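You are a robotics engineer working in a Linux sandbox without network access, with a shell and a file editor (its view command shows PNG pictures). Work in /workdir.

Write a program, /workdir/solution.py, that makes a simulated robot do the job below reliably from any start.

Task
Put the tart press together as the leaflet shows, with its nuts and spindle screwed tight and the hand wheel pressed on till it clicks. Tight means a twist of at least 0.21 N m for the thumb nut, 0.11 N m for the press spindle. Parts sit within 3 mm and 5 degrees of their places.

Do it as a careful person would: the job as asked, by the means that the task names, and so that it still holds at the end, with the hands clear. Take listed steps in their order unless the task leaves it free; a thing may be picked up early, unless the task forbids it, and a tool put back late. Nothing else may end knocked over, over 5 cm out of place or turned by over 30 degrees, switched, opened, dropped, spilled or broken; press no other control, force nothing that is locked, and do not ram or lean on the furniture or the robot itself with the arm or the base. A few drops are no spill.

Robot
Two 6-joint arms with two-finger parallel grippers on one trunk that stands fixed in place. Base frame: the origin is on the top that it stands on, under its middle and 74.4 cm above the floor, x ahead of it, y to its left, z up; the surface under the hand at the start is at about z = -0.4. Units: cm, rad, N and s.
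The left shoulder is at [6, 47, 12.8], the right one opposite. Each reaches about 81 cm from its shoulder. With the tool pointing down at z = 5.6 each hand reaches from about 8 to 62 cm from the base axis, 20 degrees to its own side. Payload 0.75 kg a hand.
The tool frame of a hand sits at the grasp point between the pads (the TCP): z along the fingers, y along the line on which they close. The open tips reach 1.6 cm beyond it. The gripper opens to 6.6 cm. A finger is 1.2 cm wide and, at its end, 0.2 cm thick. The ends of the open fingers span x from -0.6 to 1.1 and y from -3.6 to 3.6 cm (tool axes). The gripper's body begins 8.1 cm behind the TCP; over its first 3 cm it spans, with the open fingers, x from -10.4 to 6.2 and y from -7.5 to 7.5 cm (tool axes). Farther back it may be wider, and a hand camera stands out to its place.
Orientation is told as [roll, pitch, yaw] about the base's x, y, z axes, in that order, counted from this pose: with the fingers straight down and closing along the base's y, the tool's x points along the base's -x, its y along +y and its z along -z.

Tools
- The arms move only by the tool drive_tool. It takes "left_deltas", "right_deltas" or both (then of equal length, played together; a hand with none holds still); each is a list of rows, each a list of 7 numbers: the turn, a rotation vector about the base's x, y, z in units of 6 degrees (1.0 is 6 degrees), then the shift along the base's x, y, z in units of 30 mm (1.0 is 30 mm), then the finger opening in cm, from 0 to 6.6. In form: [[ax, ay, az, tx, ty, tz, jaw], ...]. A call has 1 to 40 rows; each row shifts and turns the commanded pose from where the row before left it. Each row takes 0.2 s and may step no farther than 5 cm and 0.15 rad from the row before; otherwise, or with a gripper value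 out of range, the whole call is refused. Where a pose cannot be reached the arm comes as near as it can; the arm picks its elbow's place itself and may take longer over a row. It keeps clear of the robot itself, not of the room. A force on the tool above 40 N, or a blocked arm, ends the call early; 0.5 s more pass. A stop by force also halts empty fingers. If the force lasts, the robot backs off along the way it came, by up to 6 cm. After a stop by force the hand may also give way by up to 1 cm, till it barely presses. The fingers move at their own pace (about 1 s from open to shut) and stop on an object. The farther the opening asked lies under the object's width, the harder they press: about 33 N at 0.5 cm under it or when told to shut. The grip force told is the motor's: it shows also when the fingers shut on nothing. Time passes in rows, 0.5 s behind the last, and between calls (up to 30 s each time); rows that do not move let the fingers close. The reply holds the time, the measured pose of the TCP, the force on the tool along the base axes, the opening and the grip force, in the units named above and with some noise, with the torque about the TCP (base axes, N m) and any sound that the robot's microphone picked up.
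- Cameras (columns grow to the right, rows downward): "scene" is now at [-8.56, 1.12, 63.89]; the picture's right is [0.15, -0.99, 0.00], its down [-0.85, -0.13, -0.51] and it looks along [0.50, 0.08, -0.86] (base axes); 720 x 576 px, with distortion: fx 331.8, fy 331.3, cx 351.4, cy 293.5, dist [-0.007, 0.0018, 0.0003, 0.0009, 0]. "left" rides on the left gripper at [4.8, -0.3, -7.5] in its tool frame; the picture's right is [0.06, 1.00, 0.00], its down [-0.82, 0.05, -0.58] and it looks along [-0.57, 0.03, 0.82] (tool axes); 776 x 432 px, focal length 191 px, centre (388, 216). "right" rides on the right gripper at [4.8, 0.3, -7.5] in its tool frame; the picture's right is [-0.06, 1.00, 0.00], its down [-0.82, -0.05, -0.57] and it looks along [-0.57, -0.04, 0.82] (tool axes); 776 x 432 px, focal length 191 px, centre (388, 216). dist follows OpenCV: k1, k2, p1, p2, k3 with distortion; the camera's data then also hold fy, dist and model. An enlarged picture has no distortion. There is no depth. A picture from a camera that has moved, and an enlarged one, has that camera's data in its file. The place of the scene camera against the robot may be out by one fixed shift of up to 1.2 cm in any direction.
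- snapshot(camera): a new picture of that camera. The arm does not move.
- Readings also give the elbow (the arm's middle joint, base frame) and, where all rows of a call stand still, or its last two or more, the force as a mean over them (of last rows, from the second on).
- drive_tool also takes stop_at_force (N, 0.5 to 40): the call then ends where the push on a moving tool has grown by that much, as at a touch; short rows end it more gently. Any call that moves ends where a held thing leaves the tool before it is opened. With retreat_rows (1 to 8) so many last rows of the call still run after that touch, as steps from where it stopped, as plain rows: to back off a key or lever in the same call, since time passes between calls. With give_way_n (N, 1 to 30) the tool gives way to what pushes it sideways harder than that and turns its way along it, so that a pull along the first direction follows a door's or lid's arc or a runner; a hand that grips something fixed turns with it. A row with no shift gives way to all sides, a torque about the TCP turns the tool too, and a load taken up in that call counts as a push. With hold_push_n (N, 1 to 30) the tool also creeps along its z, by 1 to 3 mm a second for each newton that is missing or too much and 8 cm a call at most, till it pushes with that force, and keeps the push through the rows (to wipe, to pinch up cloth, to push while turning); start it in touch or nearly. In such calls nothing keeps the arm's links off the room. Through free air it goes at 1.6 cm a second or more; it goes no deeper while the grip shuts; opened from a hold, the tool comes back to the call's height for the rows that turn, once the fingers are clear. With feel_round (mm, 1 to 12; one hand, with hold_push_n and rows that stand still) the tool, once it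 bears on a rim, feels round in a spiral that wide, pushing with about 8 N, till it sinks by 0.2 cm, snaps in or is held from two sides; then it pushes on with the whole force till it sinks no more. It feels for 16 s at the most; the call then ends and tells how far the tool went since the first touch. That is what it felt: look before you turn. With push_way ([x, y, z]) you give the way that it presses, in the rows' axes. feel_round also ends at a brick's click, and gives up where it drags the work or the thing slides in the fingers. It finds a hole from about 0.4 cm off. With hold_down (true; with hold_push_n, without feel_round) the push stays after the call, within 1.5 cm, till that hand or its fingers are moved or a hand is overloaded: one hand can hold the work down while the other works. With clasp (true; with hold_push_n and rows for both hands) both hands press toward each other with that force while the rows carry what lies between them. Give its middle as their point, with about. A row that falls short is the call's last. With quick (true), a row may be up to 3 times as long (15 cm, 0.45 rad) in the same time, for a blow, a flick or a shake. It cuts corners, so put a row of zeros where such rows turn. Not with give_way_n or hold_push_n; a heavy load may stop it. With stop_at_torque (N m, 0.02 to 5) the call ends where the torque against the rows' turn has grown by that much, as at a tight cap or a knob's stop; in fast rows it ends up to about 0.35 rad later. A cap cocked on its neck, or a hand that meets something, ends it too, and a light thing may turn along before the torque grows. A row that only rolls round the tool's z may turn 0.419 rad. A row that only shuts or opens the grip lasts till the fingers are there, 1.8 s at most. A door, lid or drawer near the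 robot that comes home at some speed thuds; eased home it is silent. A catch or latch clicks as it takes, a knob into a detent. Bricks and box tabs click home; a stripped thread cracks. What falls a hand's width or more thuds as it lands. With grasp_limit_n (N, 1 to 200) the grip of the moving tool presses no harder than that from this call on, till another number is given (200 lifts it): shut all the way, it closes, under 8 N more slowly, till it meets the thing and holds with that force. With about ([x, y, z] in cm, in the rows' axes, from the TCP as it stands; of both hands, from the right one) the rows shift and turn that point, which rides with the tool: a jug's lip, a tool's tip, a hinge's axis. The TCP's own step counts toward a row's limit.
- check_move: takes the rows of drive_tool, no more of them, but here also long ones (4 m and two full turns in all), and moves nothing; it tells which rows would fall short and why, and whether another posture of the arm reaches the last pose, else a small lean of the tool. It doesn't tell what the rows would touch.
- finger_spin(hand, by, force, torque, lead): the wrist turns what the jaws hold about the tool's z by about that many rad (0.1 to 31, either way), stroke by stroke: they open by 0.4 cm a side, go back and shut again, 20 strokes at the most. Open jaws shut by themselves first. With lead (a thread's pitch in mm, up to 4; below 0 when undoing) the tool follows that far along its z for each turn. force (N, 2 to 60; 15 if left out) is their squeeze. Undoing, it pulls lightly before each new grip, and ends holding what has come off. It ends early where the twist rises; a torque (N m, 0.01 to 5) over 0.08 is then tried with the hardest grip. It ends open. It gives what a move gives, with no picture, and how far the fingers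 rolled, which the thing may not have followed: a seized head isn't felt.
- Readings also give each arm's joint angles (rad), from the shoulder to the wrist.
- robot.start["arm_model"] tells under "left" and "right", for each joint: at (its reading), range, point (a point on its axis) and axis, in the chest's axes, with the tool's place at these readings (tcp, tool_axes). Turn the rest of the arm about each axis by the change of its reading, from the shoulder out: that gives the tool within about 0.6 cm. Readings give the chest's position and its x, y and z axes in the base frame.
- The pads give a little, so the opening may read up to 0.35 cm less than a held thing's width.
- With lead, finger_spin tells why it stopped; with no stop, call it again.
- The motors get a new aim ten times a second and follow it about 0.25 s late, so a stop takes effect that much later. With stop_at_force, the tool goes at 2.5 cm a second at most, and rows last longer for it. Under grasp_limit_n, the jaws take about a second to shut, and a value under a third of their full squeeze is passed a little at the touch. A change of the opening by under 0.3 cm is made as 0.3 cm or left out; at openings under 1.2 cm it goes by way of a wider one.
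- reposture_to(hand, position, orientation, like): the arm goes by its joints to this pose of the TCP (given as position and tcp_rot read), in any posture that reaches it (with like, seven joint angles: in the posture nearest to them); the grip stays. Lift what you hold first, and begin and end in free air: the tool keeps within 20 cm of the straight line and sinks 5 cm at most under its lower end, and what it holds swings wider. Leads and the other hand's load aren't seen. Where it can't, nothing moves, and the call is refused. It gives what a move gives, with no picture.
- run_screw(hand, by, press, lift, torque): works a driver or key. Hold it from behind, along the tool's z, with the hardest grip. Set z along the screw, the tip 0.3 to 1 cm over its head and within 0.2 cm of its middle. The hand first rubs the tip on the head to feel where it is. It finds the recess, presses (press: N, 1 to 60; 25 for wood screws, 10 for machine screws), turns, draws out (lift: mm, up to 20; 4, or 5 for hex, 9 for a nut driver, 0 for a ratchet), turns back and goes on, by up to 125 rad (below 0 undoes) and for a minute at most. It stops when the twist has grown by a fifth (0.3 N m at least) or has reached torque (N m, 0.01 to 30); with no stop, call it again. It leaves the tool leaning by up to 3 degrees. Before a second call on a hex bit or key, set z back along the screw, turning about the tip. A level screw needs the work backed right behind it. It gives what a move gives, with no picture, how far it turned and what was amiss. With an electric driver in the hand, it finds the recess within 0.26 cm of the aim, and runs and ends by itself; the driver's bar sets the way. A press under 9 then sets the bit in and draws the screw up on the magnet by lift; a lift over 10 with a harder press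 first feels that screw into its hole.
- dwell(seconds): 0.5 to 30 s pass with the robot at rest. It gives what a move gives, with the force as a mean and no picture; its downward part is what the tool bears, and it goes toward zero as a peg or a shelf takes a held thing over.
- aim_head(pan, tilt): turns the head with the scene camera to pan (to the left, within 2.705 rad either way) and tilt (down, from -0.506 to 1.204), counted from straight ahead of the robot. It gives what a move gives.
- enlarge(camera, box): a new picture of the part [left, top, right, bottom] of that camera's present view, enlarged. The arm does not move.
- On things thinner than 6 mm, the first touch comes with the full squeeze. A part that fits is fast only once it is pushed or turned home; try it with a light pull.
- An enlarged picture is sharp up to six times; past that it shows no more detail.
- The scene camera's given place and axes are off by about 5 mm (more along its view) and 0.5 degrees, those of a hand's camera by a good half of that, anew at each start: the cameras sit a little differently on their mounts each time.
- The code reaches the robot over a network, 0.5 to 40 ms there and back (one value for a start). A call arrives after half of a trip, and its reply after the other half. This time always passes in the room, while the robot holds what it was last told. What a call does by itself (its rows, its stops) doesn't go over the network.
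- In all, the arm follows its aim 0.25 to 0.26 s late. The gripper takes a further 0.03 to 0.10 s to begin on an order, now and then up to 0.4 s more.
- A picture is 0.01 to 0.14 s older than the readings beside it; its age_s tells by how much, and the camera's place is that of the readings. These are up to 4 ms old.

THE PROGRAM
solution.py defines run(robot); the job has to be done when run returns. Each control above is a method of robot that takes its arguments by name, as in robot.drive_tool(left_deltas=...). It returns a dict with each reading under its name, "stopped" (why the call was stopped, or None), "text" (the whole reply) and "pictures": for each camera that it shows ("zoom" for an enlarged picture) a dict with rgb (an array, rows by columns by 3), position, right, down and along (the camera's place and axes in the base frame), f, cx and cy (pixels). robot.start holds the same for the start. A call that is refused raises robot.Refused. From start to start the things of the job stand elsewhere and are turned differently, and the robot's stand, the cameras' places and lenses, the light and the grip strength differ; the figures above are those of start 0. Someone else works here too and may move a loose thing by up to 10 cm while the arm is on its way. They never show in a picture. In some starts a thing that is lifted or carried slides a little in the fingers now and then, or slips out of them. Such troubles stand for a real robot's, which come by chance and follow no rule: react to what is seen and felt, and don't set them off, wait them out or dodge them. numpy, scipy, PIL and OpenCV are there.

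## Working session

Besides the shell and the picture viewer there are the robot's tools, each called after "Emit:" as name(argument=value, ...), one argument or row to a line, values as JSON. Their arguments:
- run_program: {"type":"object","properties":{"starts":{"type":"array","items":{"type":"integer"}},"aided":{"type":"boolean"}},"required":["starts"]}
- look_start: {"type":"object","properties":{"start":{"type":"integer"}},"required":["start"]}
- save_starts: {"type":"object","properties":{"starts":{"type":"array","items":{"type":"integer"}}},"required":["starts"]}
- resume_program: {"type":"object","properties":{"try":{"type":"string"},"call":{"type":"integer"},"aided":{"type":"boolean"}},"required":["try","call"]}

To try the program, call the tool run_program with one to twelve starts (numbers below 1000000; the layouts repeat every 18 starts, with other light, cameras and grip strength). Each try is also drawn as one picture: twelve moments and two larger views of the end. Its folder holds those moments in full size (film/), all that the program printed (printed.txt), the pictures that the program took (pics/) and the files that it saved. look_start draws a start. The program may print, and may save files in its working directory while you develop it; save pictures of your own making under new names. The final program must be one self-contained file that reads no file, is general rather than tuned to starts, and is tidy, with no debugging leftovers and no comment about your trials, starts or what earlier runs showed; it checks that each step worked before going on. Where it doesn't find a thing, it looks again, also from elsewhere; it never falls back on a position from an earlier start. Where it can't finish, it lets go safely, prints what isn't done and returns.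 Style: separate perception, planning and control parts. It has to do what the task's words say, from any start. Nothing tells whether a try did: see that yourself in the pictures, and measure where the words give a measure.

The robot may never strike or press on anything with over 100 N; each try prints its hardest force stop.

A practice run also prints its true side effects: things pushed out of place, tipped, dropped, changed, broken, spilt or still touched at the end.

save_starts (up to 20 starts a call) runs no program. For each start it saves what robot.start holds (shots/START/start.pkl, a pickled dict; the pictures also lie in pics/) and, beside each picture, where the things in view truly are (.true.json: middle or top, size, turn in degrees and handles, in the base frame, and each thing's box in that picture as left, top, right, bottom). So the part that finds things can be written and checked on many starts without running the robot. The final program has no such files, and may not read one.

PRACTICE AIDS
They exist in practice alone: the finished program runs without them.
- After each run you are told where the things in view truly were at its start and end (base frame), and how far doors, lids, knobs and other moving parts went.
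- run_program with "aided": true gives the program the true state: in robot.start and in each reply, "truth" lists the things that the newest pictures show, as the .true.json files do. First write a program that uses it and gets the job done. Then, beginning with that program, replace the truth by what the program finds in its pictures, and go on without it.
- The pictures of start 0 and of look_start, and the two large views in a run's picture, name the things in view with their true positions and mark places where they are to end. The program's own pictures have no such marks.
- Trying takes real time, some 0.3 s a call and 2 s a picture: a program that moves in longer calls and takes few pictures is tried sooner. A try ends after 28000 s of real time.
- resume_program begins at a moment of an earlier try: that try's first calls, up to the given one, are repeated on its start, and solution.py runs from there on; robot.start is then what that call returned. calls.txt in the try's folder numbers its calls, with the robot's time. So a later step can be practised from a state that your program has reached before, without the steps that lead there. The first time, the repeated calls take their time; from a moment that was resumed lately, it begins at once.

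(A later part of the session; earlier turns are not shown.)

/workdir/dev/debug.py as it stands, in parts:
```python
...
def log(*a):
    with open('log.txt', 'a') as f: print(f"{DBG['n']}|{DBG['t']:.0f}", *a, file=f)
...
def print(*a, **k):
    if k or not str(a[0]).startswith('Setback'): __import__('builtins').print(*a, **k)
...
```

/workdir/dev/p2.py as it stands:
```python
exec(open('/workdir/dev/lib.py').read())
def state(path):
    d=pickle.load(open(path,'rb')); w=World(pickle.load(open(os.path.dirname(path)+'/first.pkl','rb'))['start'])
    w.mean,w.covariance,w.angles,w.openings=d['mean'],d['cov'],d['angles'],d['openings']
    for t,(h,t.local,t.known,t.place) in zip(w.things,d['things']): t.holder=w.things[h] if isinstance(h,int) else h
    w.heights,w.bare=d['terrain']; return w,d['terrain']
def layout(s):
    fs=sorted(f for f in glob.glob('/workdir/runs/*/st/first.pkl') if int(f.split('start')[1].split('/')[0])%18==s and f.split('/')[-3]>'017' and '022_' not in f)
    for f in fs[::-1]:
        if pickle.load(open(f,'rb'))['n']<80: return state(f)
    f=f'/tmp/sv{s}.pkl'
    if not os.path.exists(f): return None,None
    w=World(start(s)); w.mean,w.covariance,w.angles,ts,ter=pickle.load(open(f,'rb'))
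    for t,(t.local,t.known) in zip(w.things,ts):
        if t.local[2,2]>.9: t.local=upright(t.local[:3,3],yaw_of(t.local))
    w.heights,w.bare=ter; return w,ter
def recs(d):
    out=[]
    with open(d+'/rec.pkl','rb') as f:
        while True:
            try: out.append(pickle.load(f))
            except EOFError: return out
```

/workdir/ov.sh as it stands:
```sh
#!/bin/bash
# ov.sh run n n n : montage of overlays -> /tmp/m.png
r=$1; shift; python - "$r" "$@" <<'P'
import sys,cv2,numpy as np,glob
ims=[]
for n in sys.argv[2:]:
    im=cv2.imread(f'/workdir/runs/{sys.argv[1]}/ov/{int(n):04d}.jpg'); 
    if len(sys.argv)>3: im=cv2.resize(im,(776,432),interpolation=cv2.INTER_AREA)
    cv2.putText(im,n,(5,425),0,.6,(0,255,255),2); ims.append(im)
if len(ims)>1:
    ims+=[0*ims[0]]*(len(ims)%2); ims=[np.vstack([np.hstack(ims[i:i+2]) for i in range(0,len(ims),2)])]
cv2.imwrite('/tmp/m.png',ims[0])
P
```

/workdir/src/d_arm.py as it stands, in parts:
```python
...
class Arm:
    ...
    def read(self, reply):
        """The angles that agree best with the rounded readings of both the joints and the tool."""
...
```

```bash
cd /workdir && python dev/sp.py spring 037 039 042 | awk 'NR<=22 || NR%4==0'; cat src/c_parts.py
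```

```text
037/41 r1.2 foot -5.2 -0.1 +0.4 tilt -5.2 n13 got 0.84 miss -0.9 +0.3
042/62 r1.3 foot -4.9 +0.1 +0.0 tilt -3.2 n14 got 0.84 miss -0.4 -0.2
042/69 r1.0 foot -4.6 -0.2 +0.8 tilt -4.8 n1 got 11.69 miss +1.7 +0.7
039/44 r1.3 foot -4.1 +0.3 +1.3 tilt -2.9 n12 got 1.08 miss -0.6 -0.5
039/49 r1.5 foot -3.3 -0.4 +0.7 tilt -3.3 n12 got 1.05 miss -0.3 +0.4
042/61 r1.0 foot -3.2 -1.6 +3.0 tilt -2.1 n1 got 11.60 miss +4.8 -0.9
039/37 r1.0 foot -3.2 -0.1 +1.6 tilt -3.9 n1 got 11.44 miss +2.7 -0.5
039/53 r1.5 foot -2.9 -0.4 +1.0 tilt -2.6 n12 got 1.06 miss -1.3 -0.9
042/65 r1.3 foot -2.9 -0.2 +0.9 tilt -3.2 n11 got 0.98 miss -0.5 -0.6
042/60 r1.3 foot -2.8 +0.0 +2.8 tilt -1.9 n12 got 0.94 miss +0.6 +0.5
039/41 r1.3 foot -2.8 -0.3 +0.5 tilt -2.9 n12 got 0.96 miss -0.5 -0.3
042/62 r1.5 foot -2.8 -0.5 +3.1 tilt -4.8 n1 got 11.50 miss +3.4 +0.0
042/63 r1.3 foot -2.7 -0.1 +2.9 tilt -2.3 n12 got 1.00 miss +0.0 -0.3
037/47 r1.4 foot -2.7 +0.3 +0.8 tilt -2.5 n12 got 1.01 miss -0.9 +0.5
042/56 r1.5 foot -2.7 -1.2 +2.3 tilt -2.6 n14 got 0.94 miss -0.2 -0.8
042/58 r1.7 foot -2.7 -1.5 +0.2 tilt -2.6 n12 got 1.06 miss -1.2 -0.0
037/53 r1.5 foot -2.6 -0.3 +1.4 tilt -2.6 n12 got 1.04 miss -0.6 -0.4
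037/37 r1.3 foot -2.6 -1.1 +0.6 tilt -2.8 n12 got 1.02 miss -0.5 +0.6
039/47 r1.4 foot -2.6 -0.4 +1.1 tilt -2.6 n13 got 0.80 miss -0.8 -0.7
037/48 r1.3 foot -2.5 -0.3 +1.8 tilt -2.3 n11 got 0.97 miss +0.6 +0.4
037/39 r1.5 foot -2.4 -0.1 +3.0 tilt -2.1 n12 got 0.91 miss +1.0 +0.2
042/64 r1.6 foot -2.2 +0.1 +2.3 tilt -2.8 n14 got 1.05 miss +0.4 -0.1
039/50 r1.4 foot -2.1 +0.1 +1.3 tilt -1.9 n11 got 0.98 miss -0.4 +0.0
039/43 r1.3 foot -1.9 -0.1 +2.8 tilt -2.0 n13 got 0.97 miss +0.1 +0.0
042/64 r1.5 foot -1.7 -0.0 +2.4 tilt -2.8 n12 got 0.97 miss -0.4 +0.7
039/49 r1.8 foot -1.5 -1.1 +1.1 tilt -1.5 n12 got 1.03 miss +0.4 +0.5
037/50 r1.9 foot -1.3 -1.1 +2.5 tilt -0.7 n12 got 1.02 miss -0.2 +0.3
042/69 r1.7 foot -1.1 -0.3 +1.2 tilt -1.9 n13 got 1.03 miss +0.5 +0.1
039/42 r1.3 foot -0.7 -0.3 +1.5 tilt -0.5 n13 got 0.82 miss +0.4 -0.1
039/50 r1.9 foot -0.5 -1.1 +2.6 tilt -0.6 n12 got 1.08 miss +0.5 +0.5
039/53 r1.7 foot -0.1 -1.9 +0.8 tilt -0.4 n12 got 1.04 miss +0.6 +0.2
039/43 r1.4 foot +0.7 -0.9 +0.5 tilt -0.1 n13 got 0.85 miss -0.2 +0.5
# ======================================================================
# The kit
# ======================================================================

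PILLARS, SEATS = (-9.7, 9.7), (-3.7, 3.7)
SHOULDER_TOP, STUD_TOP = 14.05, 16.7


def drilled(length, width, height, holes, chamfer=0.08):
    slab = Slab(length, width, height, 0.64, 0.02, [(x, radius + chamfer + 0.02) for x, radius in holes])
    return [slab] + [bore(x, radius, 0, height, chamfer) for x, radius in holes]


SHAPES = {
    "base": Shape(
        Slab(25, 11, 2.12, 0.3, 0.14, [(x, 1.05) for x in SEATS]),
        *[Lathe([(2.76, 2.12), (2.76, 2.8), (1.09, 2.8), (1.0, 2.7), (1.0, 2.2), (0, 2.2)], x) for x in SEATS],
        *[Lathe([(0.8, 2.12), (0.8, SHOULDER_TOP - 0.1), (0.7, SHOULDER_TOP), (0, SHOULDER_TOP)], x) for x in PILLARS],
        *[Lathe([(0.39, SHOULDER_TOP), (0.39, STUD_TOP - 0.1), (0.29, STUD_TOP), (0, STUD_TOP)], x, 0.015)
          for x in PILLARS]),
    "peg": Shape(Lathe([(0, 0), (0.8, 0), (0.94, 0.14), (0.94, 1.64), (0.8, 1.78), (0, 1.78)]), reversible=True),
    "die": Shape(Lathe([(1.0, 0), (2.72, 0), (2.8, 0.08), (2.8, 2.57), (2.76, 2.61), (2.44, 2.61), (1.7, 1.22),
                        (1.14, 1.22), (1.0, 1.08), (1.0, 0)])),
    "tin": Shape(Lathe([(0, 0), (1.6, 0), (2.66, 2.07), (1.55, 0.08), (0, 0.08)], rough=0.06)),
    "spring": Shape(Lathe([(0.95, 0), (1.25, 0), (1.4, 0.15), (1.4, 6.75), (1.25, 6.9), (1.1, 6.9), (0.95, 6.75),
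                           (0.95, 0)], rough=0.05, creases=False), reversible=True),
    "plate": Shape(*drilled(23.22, 5.62, 1.2, [(x, 1.22) for x in PILLARS] + [(x, 2.22) for x in SEATS]),
                   reversible=True),
    "bush": Shape(Lathe([(0.85, 0), (0.95, 0), (1.04, 0.1), (1.04, 1.2), (1.45, 1.2), (1.45, 2.2), (0.95, 2.2),
                         (0.85, 2.1), (0.85, 0)])),
    "punch": Shape(Lathe([(0, 0), (1.39, 0), (2.15, 1.7), (2.15, 3.52), (2.6, 3.52), (2.6, 4.52), (0.6, 4.52),
                          (0.6, 5.4), (0.5, 5.5), (0, 5.5)])),
    "bar": Shape(*drilled(11.01, 2.81, 1.2, [(x, 0.67) for x in SEATS]), reversible=True),
    "bridge": Shape(*drilled(23.21, 3.61, 1.6, [(x, 0.45) for x in PILLARS]),
                    Lathe([(1.5, 1.6), (1.5, 2.34), (1.44, 2.4), (0.74, 2.4), (0.64, 2.3), (0.64, 1.6)])),
    "nut": Shape(Lathe([(0, 0), (0.9, 0), (0.9, 0.35), (1.46, 0.35), (1.46, 1.57), (0, 1.57)], rough=0.05),
                 Lathe([(0.46, 1.58), (0.38, 1.575)])),
    "spindle": Shape(Lathe([(0, 0), (0.46, 0), (0.56, 0.1), (0.56, 4.4)], rough=0.04),
                     Lathe([(0, 4.4), (1.39, 4.4), (1.39, 5.8), (0, 5.8)], rough=0.02),
                     Lathe([(0.5, 5.8), (0.5, 6.9), (0.4, 7.0), (0, 7.0)])),
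    "wheel": Shape(Lathe([(0, 0), (1.37, 0), (1.37, 1.5)]),
                   Lathe([(0, 1.5), (2.76, 1.5), (2.76, 2.4), (2.46, 2.7), (1.95, 2.7), (1.75, 2.33), (0, 2.33)],
                         rough=0.05)),
    "block": Shape(*drilled(6.02, 6.02, 2.9, [(0, 0.7)])),
    "leaflet": Shape(Board(41.75, 30.2, np.pi / 6, np.linspace(0.92, 27.3, 4), np.linspace(-20.18, 20.18, 6)),
                     Board(41.75, 18, np.pi / 2)),
}

COUNTS = {"leaflet": 1, "base": 1, "peg": 2, "die": 2, "tin": 2, "spring": 2, "plate": 1, "bush": 2, "punch": 2,
          "bar": 1, "bridge": 1, "nut": 2, "spindle": 1, "wheel": 1, "block": 1}
COLOURS = {"leaflet": "printed", "base": "green", "peg": "blue", "die": "yellow", "tin": "metal", "spring": "yellow",
           "plate": "pale", "bush": "dark", "punch": "pale", "bar": "blue", "bridge": "green", "nut": "dark",
           "spindle": "metal", "wheel": "red", "block": "brown"}

# Where a part is gripped: its width there, the height of that place, how far the fingertips go past it, the squeeze,
# and how much wider the fingers open as they come and go.
Grip = collections.namedtuple("Grip", "width height depth force slack", defaults=(1.3,))
HARDEST = 200
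GRIPS = {"peg": Grip(1.88, 1.3, 0.4, HARDEST), "die": Grip(5.6, 1.6, 0.8, HARDEST), "tin": Grip(5.32, 2.0, 0.65, 6),
         "spring": Grip(2.8, 6.2, 0.7, 15), "plate": Grip(5.62, 0.7, 0.45, HARDEST), "bush": Grip(2.9, 1.8, 0.35, HARDEST),
         "punch": Grip(5.2, 4.12, 0.35, 25), "bar": Grip(2.81, 0.7, 0.45, 25), "bridge": Grip(3.61, 0.85, 0.55, HARDEST),
         "nut": Grip(2.92, 1.0, 0.6, 20), "spindle": Grip(2.78, 5.1, 0.7, HARDEST), "wheel": Grip(5.52, 2.0, 0.7, HARDEST)}
SHANK_GRIP = Grip(1.12, 2.0, 0.45, HARDEST)


# ======================================================================
# The robot's build
# ======================================================================

# Sections of a finger in tool axes: z, least and most x, and its inner and outer y beyond half the opening.
FINGER_SECTIONS = np.array([(1.62, -0.23, 0.8, 0.0, 0.2), (-3.4, -2.0, 1.9, 0.4, 2.4),
                            (-4.6, -2.6, 2.6, 0.4, 2.7), (-7.3, -2.7, 2.5, 0.4, 2.95)])
# How far beyond its last section a fingertip touches.
TIP_PADDING = 0.18
# A finger's outline as the hand's camera sees it, and the stretches of it that serve as landmarks.
FINGER_OUTLINE = np.array([(1.91, 2.6, -4.0), (0.762, 0.169, 1.684), (0.8, -0.019, 1.603),
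                           (-0.226, -0.008, 1.638), (-2.216, 0.544, -4.0)])
FINGER_STRETCHES = ((0, 0.45, 0.97, 18), (2, 0.15, 0.85, 7), (3, 0.03, 0.6, 18))
# Boxes of the gripper's body in tool axes: rail, back plate, camera, camera housing and its bracket, motors.
BODY_BOXES = (((-2.0, -7.6, -10), (2.3, 7.6, -7.2)), ((-3.3, -5.0, -10), (2.9, 5.0, -9.3)),
              ((2.3, -1.4, -9.2), (6.3, 1.4, -6.9)), ((-11.4, -2.2, -13.7), (-6.5, 2.2, -9.3)),
              ((-6.5, -2.0, -13.5), (-4.0, 2.0, -11.0)), ((-4.1, -2.2, -17), (3.0, 2.2, -9.3)))
# Boxes of the trunk and of the mast that leans back from it to the head.
TRUNK_BOXES = ([((-4.6, -4.6, 0), (4.6, 4.6, 4)), ((-3.2, -3.2, 4), (3.2, 3.2, 13))]
               + [((-0.5 - 0.29 * z, -2, z), (5.2 - 0.29 * z, 2, z + 6)) for z in range(13, 55, 6)])
# The robot keeps its hands out of these balls round the foot of each arm.
FOOT_ZONE = np.array([(-1.6, -5.5, 6.3), (5.1, -3.7, 5.7), (5.2, 0, 5.7), (5.1, 3.7, 5.7), (-1.6, 5.5, 6.3)])
ZONE_RADIUS = 5.95


def box_corners(low, high):
    return np.array(list(itertools.product(*zip(low, high))), float)


def beam_corners(a, b, half):
    length = np.linalg.norm(b - a)
    return carried(pose(a, turn_between(UP, unit(b - a))), box_corners((-half,) * 3, (half, half, length + half)))


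def finger_pieces(opening):
    """The corners of the convex pieces of both fingers."""
    return [np.array([(x, side * (opening / 2 + y), s[0]) for s in pair for x in s[1:3] for y in s[3:]])
            for side in (-1, 1) for pair in zip(FINGER_SECTIONS, FINGER_SECTIONS[1:])]


def tip_height(tool, opening):
    return carried(tool, np.concatenate(finger_pieces(opening)))[:, 2].min() - TIP_PADDING


def finger_edges(opening):
    rows = []
    for i, first, last, count in FINGER_STRETCHES:
        a, b = FINGER_OUTLINE[i:i + 2] + (0, opening / 2, 0)
        for share, mirror in itertools.product(np.linspace(first, last, count), ((1, 1, 1), (1, -1, 1))):
            rows.append(np.r_[(a + share * (b - a)) * mirror, unit(b - a) * mirror, 0, 0, 0, 1, 0])
    return np.array(rows)
```

```bash
cd /workdir && cat src/f_world.py
```

```text
# ======================================================================
# Perception: where things, hands and cameras truly are
# ======================================================================

MAP_LOW, MAP_SIZE = np.array([-40.0, -90.0]), (135, 200)
WALL = 100.0
MAP_CELLS = np.stack([*np.mgrid[:MAP_SIZE[0], :MAP_SIZE[1]], np.zeros(MAP_SIZE)], -1) + np.r_[MAP_LOW, 0]


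class Linked:
    """A pose, and how its twist depends on the world's unknowns."""

    def __init__(self, frame, slopes):
        self.pose, self.slopes = frame, slopes

    def then(self, step):
        return Linked(self.pose @ step, adjoint(inverse(step)) @ self.slopes)

    def seen_from(self, other):
        step = inverse(other.pose) @ self.pose
        return Linked(step, self.slopes - adjoint(inverse(step)) @ other.slopes)


class Thing:
    """A part of the kit.  Its holder is the table (None), a hand's name or the base; its place is where it is fitted."""

    def __init__(self, kind, slot):
        self.kind, self.shape, self.slot = kind, SHAPES[kind], slot
        self.holder, self.local, self.known, self.place = None, np.eye(4), False, None
        self.grip, self.score, self.stopovers, self.suspect = GRIPS.get(kind), 0.0, 0, False


class World:
    """One Kalman filter over the poses of all things and the errors of arms and cameras.

    Its axes are those of the base frame, but the table's top is at z = 0.  Beside it there is a map of how high
    foreign things stand and where the table is bare, a list of the postures in which something went wrong, and one
    of the finds that a close look has refuted.
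    """

    WOBBLE = np.array([0.05, 0.05, 0.05, 0.002, 0.002, 0.002])
    SEEN = 0.45

    def __init__(self, start):
        self.arms = {hand: Arm(start, hand) for hand in HANDS}
        self.angles = {hand: self.arms[hand].read(start) for hand in HANDS}
        self.openings = {hand: start[hand + "_grip_width"] for hand in HANDS}
        self.mounts = {hand: inverse(read_tool(start, hand)) @ Picture(hand, start["pictures"][hand]).stated
                       for hand in HANDS}
        spreads = {"stand": (0, 0, 0.8, 0, 0, 0), "head": (0.7, 0.7, 0.7, 0, 0, 0),
                   ("mount", "scene"): (0.4, 0.4, 0.7, 0.008, 0.008, 0.008)}
        for hand in HANDS:
            spreads["foot", hand] = (0.3, 0.3, 0.3, 0.005, 0.005, 0)
            spreads["offsets", hand] = np.radians([1.0, 1.2, 1.2, 3.0, 2.0, 2.5])
            spreads["sag", hand] = np.radians([0.1, 0.6, 0.6, 0.5, 0.5, 0.1])
            spreads["wobble", hand] = self.WOBBLE
            spreads["mount", hand] = (0.18, 0.18, 0.28, 0.005, 0.005, 0.005)
        kinds = [kind for kind, count in COUNTS.items() for _ in range(count)]
        slots = [slice(6 * i, 6 * i + 6) for i in range(len(spreads) + len(kinds))]
        self.slots = dict(zip(spreads, slots))
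        self.things = [Thing(kind, slot) for kind, slot in zip(kinds, slots[len(spreads):])]
        self.base, self.block = self.of_kind("base")[0], self.of_kind("block")[0]
        self.covariance = np.diag(np.r_[np.concatenate(list(spreads.values())), np.zeros(6 * len(kinds))] ** 2)
        self.mean = np.zeros(len(self.covariance))
        self.heights, self.bare, self.clutter = np.zeros(MAP_SIZE), np.zeros(MAP_SIZE, bool), np.zeros(MAP_SIZE, bool)
        self.mishaps, self.refuted = [], []

    def of_kind(self, kind):
        return [thing for thing in self.things if thing.kind == kind]

    def known(self):
        return [thing for thing in self.things if thing.known]

    # ---- poses

    def _table(self):
        return Linked(np.eye(4), np.zeros((6, len(self.mean))))

    def _erring(self, linked, slot):
        result = linked.then(nudged(np.eye(4), self.mean[slot]))
        result.slopes[:, slot] += np.eye(6)
        return result

    def _stand(self):
        return self._erring(self._table().then(pose(0.5 * UP)), self.slots["stand"])

    def _foot(self, hand):
        shoulder = self.arms[hand].shoulder
        return self._erring(self._stand().then(pose(shoulder)), self.slots["foot", hand]).then(pose(-shoulder))

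    def _loads(self, hand, angles):
        """For each joint, what its error grows with."""
        return np.r_[angles[0], self.arms[hand].levers(angles)[1:5], angles[5]]

    def _joint_errors(self, hand, angles):
        return self.mean[self.slots["offsets", hand]] + self.mean[self.slots["sag", hand]] * self._loads(hand, angles)

    def _tool(self, hand, angles):
        true = angles + self._joint_errors(hand, angles)
        frame = self.arms[hand].forward(true)
        result = self._foot(hand).then(frame)
        slopes = (frame[:3, :3].T @ self.arms[hand].jacobian(true).reshape(2, 3, 6)).reshape(6, 6)
        result.slopes[:, self.slots["offsets", hand]] += slopes
        result.slopes[:, self.slots["sag", hand]] += slopes * self._loads(hand, angles)
        return self._erring(result, self.slots["wobble", hand])

    def _camera(self, picture):
        if picture.camera == "scene":
            stated = self._erring(self._stand(), self.slots["head"]).then(picture.stated)
        else:
            stated = self._tool(picture.camera, self.angles[picture.camera]).then(self.mounts[picture.camera])
        return self._erring(stated, self.slots["mount", picture.camera])

    def _link(self, body):
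        if body is None:
            return self._table()
        if body in HANDS:
            return self._tool(body, self.angles[body])
        return self._erring(self._link(body.holder).then(body.local), body.slot)

    def pose(self, body):
        """The pose of a thing, or of a hand's tool."""
        return self._link(body).pose

    def camera(self, picture):
        return self._camera(picture).pose

    def foot(self, hand):
        return self._foot(hand).pose

    def kinematics(self, hand):
        """The arm with its errors as they are now known."""
        return TrueArm(self.arms[hand], self.foot(hand), functools.partial(self._joint_errors, hand),
                       nudged(np.eye(4), self.mean[self.slots["wobble", hand]]))

    def doubt(self, body, other=None):
        """The standard deviations of one body's twist as seen from another."""
        slopes = self._link(body).seen_from(self._link(other)).slopes
        return np.sqrt(np.maximum(np.diag(slopes @ self.covariance @ slopes.T), 0))

    # ---- events

    def arm_moved(self, hand, angles, opening):
        kept = np.exp(-np.abs(angles - self.angles[hand]).sum())
        slot = self.slots["wobble", hand]
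        self.mean[slot] *= kept
        self.covariance[slot] *= kept
        self.covariance[:, slot] *= kept
        self.covariance[slot, slot] += np.diag(self.WOBBLE ** 2 * (1 - kept ** 2))
        self.angles[hand], self.openings[hand] = angles, opening

    def chart(self, heights, bare):
        """Takes up a new map.  Clutter is the table's far rim, and what stands in the map while no part is missing."""
        self.heights, self.bare = heights, bare
        self.clutter = ((heights > 0 if self.known() == self.things else self.clutter)
                        | morphed(heights == WALL, cv2.MORPH_DILATE, 4))

    def put(self, thing, holder, frame, spread):
        """Starts afresh on a thing that is believed to be at the given pose."""
        thing.local, thing.holder, thing.known = inverse(self.pose(holder)) @ frame, holder, True
        self.mean[thing.slot] = self.covariance[thing.slot] = self.covariance[:, thing.slot] = 0
        self.loosen(thing, spread)

    def forget(self, thing):
        thing.holder, thing.known, thing.place, thing.score = None, False, None, 0.0

    def loosen(self, thing, spread):
        """Allows that a thing has shifted and turned by so much, in its holder's axes; if held, about the grip."""
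        pivot = pose(UP * thing.grip.height) if thing.holder in HANDS else np.eye(4)
        ways = adjoint(pivot) @ np.kron(np.eye(2), thing.local[:3, :3].T) * spread
        self.covariance[thing.slot, thing.slot] += ways @ ways.T

    # ---- pictures

    def robot_pieces(self, hand):
        """The corners of convex pieces that enclose an arm."""
        tool = self.pose(hand)
        shoulder, _, elbow, wrist = self.kinematics(hand).joints(self.angles[hand])[:4]
        return ([carried(tool, box_corners(*box)) for box in BODY_BOXES]
                + [beam_corners(shoulder, elbow, 3.0), beam_corners(elbow, wrist, 3.5),
                   box_corners((-6.5, -6.5, -10), (6.5, 6.5, 3)) + shoulder])

    def cover_robot(self, picture):
        back = inverse(self.camera(picture))
        for box in TRUNK_BOXES:
            picture.cover(carried(back, box_corners(*box)), 0)
        for hand in HANDS:
            pieces = [carried(self.pose(hand), piece) for piece in finger_pieces(self.openings[hand])]
            for piece in pieces + (self.robot_pieces(hand) if hand != picture.camera else []):
                picture.cover(carried(back, piece), 0.012 if hand == picture.camera else 0.006)
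        return picture

    def shown_edges(self, picture, shape, frame, but=None, most=300):
        """The edges of a shape at some pose that the picture can show, and their share of all that face it."""
        camera = self.camera(picture)
        seen = inverse(camera) @ frame
        eye, middle = inverse(seen)[:3, 3], carried(seen, shape.middle)
        leeway = picture.size / 2 + 2 * shape.bound * picture.focal / max(middle[2] - shape.bound, 0.1)
        if middle[2] < -shape.bound or (np.abs(picture.pixels(middle) - picture.size / 2) > leeway).any():
            return np.zeros((0, 11)), 0.0
        edges = shape.edges(eye, float(np.clip(5 * np.linalg.norm(middle) / picture.focal, 0.02 * shape.bound + 0.06, 1)))
        lifted = edges[:, :3] + 0.05 * edges[:, 6:9]
        facing = ~shape.hides(lifted, eye)
        edges, lifted = edges[facing], carried(frame, lifted[facing])
        points = carried(seen, edges[:, :3])
        shown = picture.cells(picture.pixels(points))[2] & (points[:, 2] > 2.5)
        for other in self.known():
            if other is not but and shown.any():
                back = inverse(self.pose(other))
                shown[shown] = ~other.shape.hides(carried(back, lifted[shown]), carried(back, camera[:3, 3]))
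        share = edges[shown, 9].sum() / max(edges[:, 9].sum(), 1)
        edges = edges[shown]
        return edges[np.linspace(0, len(edges) - 1, min(most, len(edges))).astype(int)], share

    def fit_fingers(self, picture):
        """Finds how a hand's camera sits from the fingers in its picture, which must not be covered yet."""
        hand = picture.camera
        return self._fit(picture, {hand: finger_edges(self.openings[hand])}, True)[hand]

    def fit(self, picture, things, search=True, most=10):
        """Corrects the estimate by a picture.  Tells for each thing in view what share of its edges was met."""
        shown = {thing: self.shown_edges(picture, thing.shape, self.pose(thing), thing)[0] for thing in things}
        ranked = sorted(shown, key=lambda thing: -shown[thing][:, 9].sum())[:most]
        shown = {thing: shown[thing] for thing in ranked if shown[thing][:, 9].sum() >= 8}
        return self._fit(picture, shown, search) if shown else {}

    def fit_press(self, picture, things):
        """The same for the base and the things on it.  If they fit badly, it tries whether the base has been shifted."""
        before = self.mean, self.covariance, [thing.local for thing in self.things]
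        for shift, clearly in ((0.0, 0.62), (0.6, 0.75), (0.0, 0.0)):
            self.mean, self.covariance = before[0].copy(), before[1].copy()
            for thing, local in zip(self.things, before[2]):
                thing.local = local
            self.loosen(self.base, np.multiply(shift, (1, 1, 0, 0, 0, 0.07)))
            seen = self.fit(picture, things)
            if seen.get(self.base, 1) >= clearly:
                return seen

    def _play(self, picture, body, edges):
        """The covariance of what a body's shape may be off by: a twist and a swelling.  Its size says little of depth."""
        size = 10 if body in HANDS else body.shape.bound
        ray = np.zeros(7)
        if body not in HANDS:
            eye = carried(inverse(self.pose(body)), self.camera(picture)[:3, 3])
            ray[:3] = (eye - body.shape.middle) * (0.03 + edges[:, 10].max()) / size
        return np.diag(np.square([0.012] * 3 + [0.012 / size] * 3 + [0.6])) + np.outer(ray, ray)

    def _fit(self, picture, shown, search):
        prior, bodies = self.mean.copy(), list(shown)
        parts = [slice(7 * i, 7 * i + 7) for i in range(len(bodies))]
        play = block_diag(*[self._play(picture, body, shown[body]) for body in bodies])
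        own, met = np.zeros(len(play)), np.ones(len(bodies))
        rounds = [None] * search + [(4.0, 2.8, 2.0), (1.6, 1.1, 0.7, 0.4, 0.2), (0.3, 0.0, 0.0)]
        for doubts in rounds:
            camera = self._camera(picture)
            links = [self._link(body).seen_from(camera) for body in bodies]
            slopes = np.concatenate([np.pad(link.slopes, ((0, 1), (0, 0))) for link in links])
            gain = self.covariance @ slopes.T
            spread = slopes @ gain + play
            outlines = [Outline(picture, nudged(link.pose, own[part][:6]), shown[body])
                        for body, link, part in zip(bodies, links, parts)]
            now = slopes @ (self.mean - prior) + own
            drawn = now * (np.arange(len(now)) % 7 < 6)
            if doubts is None:
                pull = coarse_match(picture, outlines, spread)
            else:
                trusted = met >= self.SEEN * (doubts is rounds[-1])
                for outline in outlines:
                    outline.probe(picture, 2 * doubts[0] + 2)
                for doubt in doubts:
                    stiffness, force = np.zeros_like(spread), np.zeros(len(now))
                    for i in np.flatnonzero(trusted):
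                        part = parts[i]
                        stiffness[part, part], force[part], met[i] = outlines[i].pull((now - drawn)[part], doubt)
                    softness = np.linalg.inv(np.eye(len(now)) + stiffness @ spread)
                    pull = softness @ (force + stiffness @ now)
                    now = spread @ pull
            self.mean, own = prior + gain @ pull, play @ pull
        self.covariance -= gain @ softness @ stiffness @ gain.T
        self.covariance = (self.covariance + self.covariance.T) / 2
        for thing in self.things:
            thing.local = nudged(thing.local, self.mean[thing.slot])
            self.mean[thing.slot] = 0
        return dict(zip(bodies, met))


def coarse_match(picture, outlines, spread):
    """Tries the three ways in which the outlines may be farthest off.  Gives the best as a pull on the spread."""
    values, vectors = np.linalg.eigh(spread)
    root = vectors * np.sqrt(values)
    flow = np.concatenate([outline.flow @ root[7 * i:7 * i + 6] for i, outline in enumerate(outlines)])
    _, sizes, ways = np.linalg.svd(flow.reshape(-1, len(root)) / np.sqrt(len(flow)), full_matrices=False)
    if sizes[0] < 2.0:
        return np.zeros(len(root))
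    step = max(2.0, np.cbrt(np.prod(6.4 * sizes[:3]) / 12000), sizes[0] / 10)
    counts = np.floor(3.2 * sizes[:3] / step)
    grid = np.array(list(itertools.product(*[np.arange(-n, n + 1) * step / size for n, size in zip(counts, sizes)])))
    grid = grid[np.linalg.norm(grid, axis=1) < 3.7]
    some = slice(None, None, 1 + len(flow) // 300)
    pixels, normals, weights = (np.concatenate([getattr(outline, name) for outline in outlines])[some]
                                for name in ("pixels", "normals", "weights"))
    moves = (flow[some] @ ways[:3].T).astype(np.float32)
    row, column, shown = picture.cells(pixels.astype(np.float32) + np.einsum("nij,gj->gni", moves, grid.astype(np.float32)))
    layers = picture.edge_layers(int(np.clip(max(0.8 * step, np.linalg.norm(sizes[3:])), 2, 7)))
    scores = np.where(shown, layers[layer_of(normals), row, column], 40) @ weights / weights.sum() / 255
    best = grid[np.argmax(scores - 0.006 * (grid ** 2).sum(1))]
    return vectors @ (best @ ways[:3] / np.sqrt(values))
```

```bash
cd /workdir && awk '/STEP spring/{p=1} /STEP plate/{p=0} p' runs/042_start62/log.txt | cut -c1-170 | head -60
```

```text
329|424 STEP spring -9.7
329|424 take spring left cost 2.6 [186.1 -138.3 71.4 5.2 -23.4 102.9] [-1.4 0.7 1.1 -0.0 0.9 -0.1]
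331|428   look tool [-0.4 -0.4 -0.5 -0.1 0.2 -0.0] base 0.00 [0.0 -0.1 0.0] spring 0.92 [-0.4 0.2 0.0 0.0 0.0 0.0]
336|434   desc 5 to 0.00 got -0.01 [0.2 -0.8 0.1 0.0 0.2] [-1.8 1.8 3.8]
338|436   took 2.85 13.6
340|438   look tool [-0.2 -0.2 0.0 -0.1 0.1 0.0] base 0.00 [-0.0 -0.0 -0.0] spring 0.91 [0.8 -3.3 -0.6 -2.8 -0.8 -0.0]
342|442   look tool [-0.7 0.1 0.1 0.1 0.0 0.0] base 0.80 [-0.2 -0.1 -0.0] spring 0.91 [-0.3 -0.9 -1.0 -2.2 0.2 0.0]
347|447   desc 5 to 12.77 got 12.71 [0.7 0.3 0.3 -0.0 0.2] [2.1 -2.2 4.1]
348|447   look tool [0.2 -0.1 0.1 -0.0 0.0 0.0] base 0.79 [0.1 -0.2 0.0] spring 0.91 [0.1 0.3 -0.1 -0.3 -0.2 -0.0]
351|450   desc 3 to 11.87 got 11.90 [0.1 0.0 0.4 0.4 0.1] [-0.2 -0.9 4.6]
352|451   desc 1 to 1.00 got 11.50 [-2.3 2.8 1.1 0.9 -0.0] [2.7 -4.4 14.6]
358|458   desc 5 to 12.77 got 12.85 [0.4 -0.1 1.4 1.2 0.2] [8.1 -12.5 2.4]
359|458   look tool [-0.2 -0.1 0.2 -0.0 0.1 0.1] base 0.79 [0.0 -0.4 -0.0] spring 0.91 [-0.1 0.7 0.6 0.5 0.1 0.0]
363|462   desc 4 to 11.87 got 11.64 [-0.5 0.1 0.1 0.0 0.1] [1.8 -2.6 4.3]
376|477   desc 13 to 1.00 got 0.94 [-0.5 -0.6 -0.3 0.2 0.3] [0.5 -0.6 4.5]
380|480   look tool [0.1 0.1 -0.2 -0.1 -0.1 0.0] base 0.80 [0.7 0.1 0.0] spring 0.92 [1.1 -0.4 0.4 -0.6 0.6 -0.0]
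380|480 put spring on base [-95.8 -0.1 22.2 0.4 0.8 18.9]
381|483 STEP spring 9.7
381|483 take spring left cost 3.0 [98.3 -161.4 71.4 1.2 -24.0 93.0] [-1.5 0.8 1.0 -0.1 1.0 -0.0]
383|516   look tool [0.5 -0.4 -0.1 -0.2 0.2 0.1] base 0.00 [-0.0 -0.0 0.0] spring 0.92 [-0.5 1.4 0.0 0.0 0.0 0.0]
388|521   desc 5 to 0.00 got -0.18 [-0.4 -0.6 -0.2 -0.1 0.1] [-0.6 4.1 3.6]
390|524   took 2.81 12.8
392|525   look tool [-0.0 0.0 -0.1 -0.0 0.0 -0.0] base 0.00 [0.0 -0.0 -0.0] spring 0.93 [0.1 -4.4 1.6 -3.0 0.0 -0.0]
394|530   look tool [-0.2 -0.0 -0.0 0.1 -0.1 0.2] base 0.81 [0.0 0.0 0.0] spring 0.89 [0.1 0.3 -0.1 0.2 -0.1 -0.0]
399|536   desc 5 to 12.77 got 12.69 [0.1 -0.6 -0.1 -0.2 0.1] [18.4 -14.9 6.1]
400|536   look tool [0.0 0.2 -0.0 0.0 0.0 0.0] base 0.85 [0.1 -0.0 0.0] spring 0.89 [0.1 -0.2 0.4 -0.3 -0.1 -0.0]
404|540   desc 4 to 11.87 got 11.81 [-0.5 0.6 0.1 0.3 0.1] [16.6 -13.8 5.6]
418|556   desc 14 to 1.00 got 0.84 [0.2 -0.4 0.1 0.2 0.3] [2.1 -3.0 3.8]
421|559   look tool [-0.1 0.1 -0.3 -0.1 0.0 0.1] base 0.83 [-0.3 0.2 0.1] spring 0.93 [0.9 -0.4 1.0 -0.9 -0.1 0.0]
421|559 put spring on base [98.0 0.3 22.8 -0.7 0.6 38.3]
```

```bash
cd /workdir && cat > dev/ih.py <<'E'
# mean and sd of first in-hand corrections by kind (tool axes)
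exec(open('/workdir/dev/p2.py').read())
out=collections.defaultdict(list)
for d in sorted(sum([glob.glob('/workdir/runs/'+a+'*') for a in sys.argv[1:]],[])):
    L=open(d+'/log.txt').read().split('\n'); R={r['n']:r for r in recs(d)}; on=False
    for l in L:
        if ' take ' in l: on=True; tot=np.zeros(6); K=l.split()[2]
        elif on and 'SETB' in l: on=False
        elif on and ' put ' in l: on=False; out[K].append(tot)
        elif on and 'look' in l and K in l:
            n=int(l.split('|')[0]); r=R[max(k for k in R if k<=n)]
            if r['load']:
                v=np.array([float(x) for x in l.split(K)[1].split('[')[1].split(']')[0].split()]); T=r['tool'][:3,:3]
                tot+=np.r_[T.T@v[:3],T.T@v[3:]]
for k,v in out.items():
    v=np.array(v); print(k,len(v),np.round(np.median(v,0),1),np.round(1.48*np.median(abs(v-np.median(v,0)),0),1))
E
python dev/ih.py 039 042; ./ov.sh 042_start62 340 342 348 392
```

```text
peg 44 [ 0.   0.  -0.1 -0.   0.2  0. ] [0.2 0.1 0.2 0.4 0.3 0. ]
die 53 [-0.1 -0.  -0.   0.1 -0.1 -0. ] [0.2 0.1 0.4 0.2 0.4 0.1]
tin 50 [-0.  -0.  -0.1  0.1  0.4  0. ] [0.4 0.2 0.3 0.3 0.4 0. ]
spring 59 [-1.7 -0.1  1.1  0.2 -1.9 -0. ] [1.5 0.8 0.9 0.8 1.4 0.1]
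plate 21 [-0.   0.   0.1  0.1 -0.1  0. ] [0.3 0.2 0.2 0.2 0.2 0.1]
bush 46 [-0.2  0.1  0.3 -0.  -0.   0. ] [0.4 0.2 0.6 0.3 0.6 0. ]
punch 60 [-0.1 -0.1 -0.   0.  -0.1  0. ] [0.3 0.2 0.4 0.3 0.2 0.1]
bar 19 [ 0.   0.  -0.1 -0.3  0.1 -0. ] [0.1 0.1 0.3 0.4 0.6 0.1]
bridge 19 [-0.   0.  -0.3  0.   0.   0. ] [0.1 0.2 0.4 0.2 0.6 0.1]
nut 35 [-0.6  0.  -0.  -0.1 -2.3  0. ] [0.5 0.3 0.3 1.4 1.1 0. ]
spindle 41 [-0.   0.   0.1 -0.1  0.2  0. ] [0.6 0.6 0.4 0.7 0.6 0.2]
wheel 32 [-0.1 -0.   0.1 -0.   0.1 -0. ] [0.3 0.2 0.2 0.4 0.6 0. ]
```

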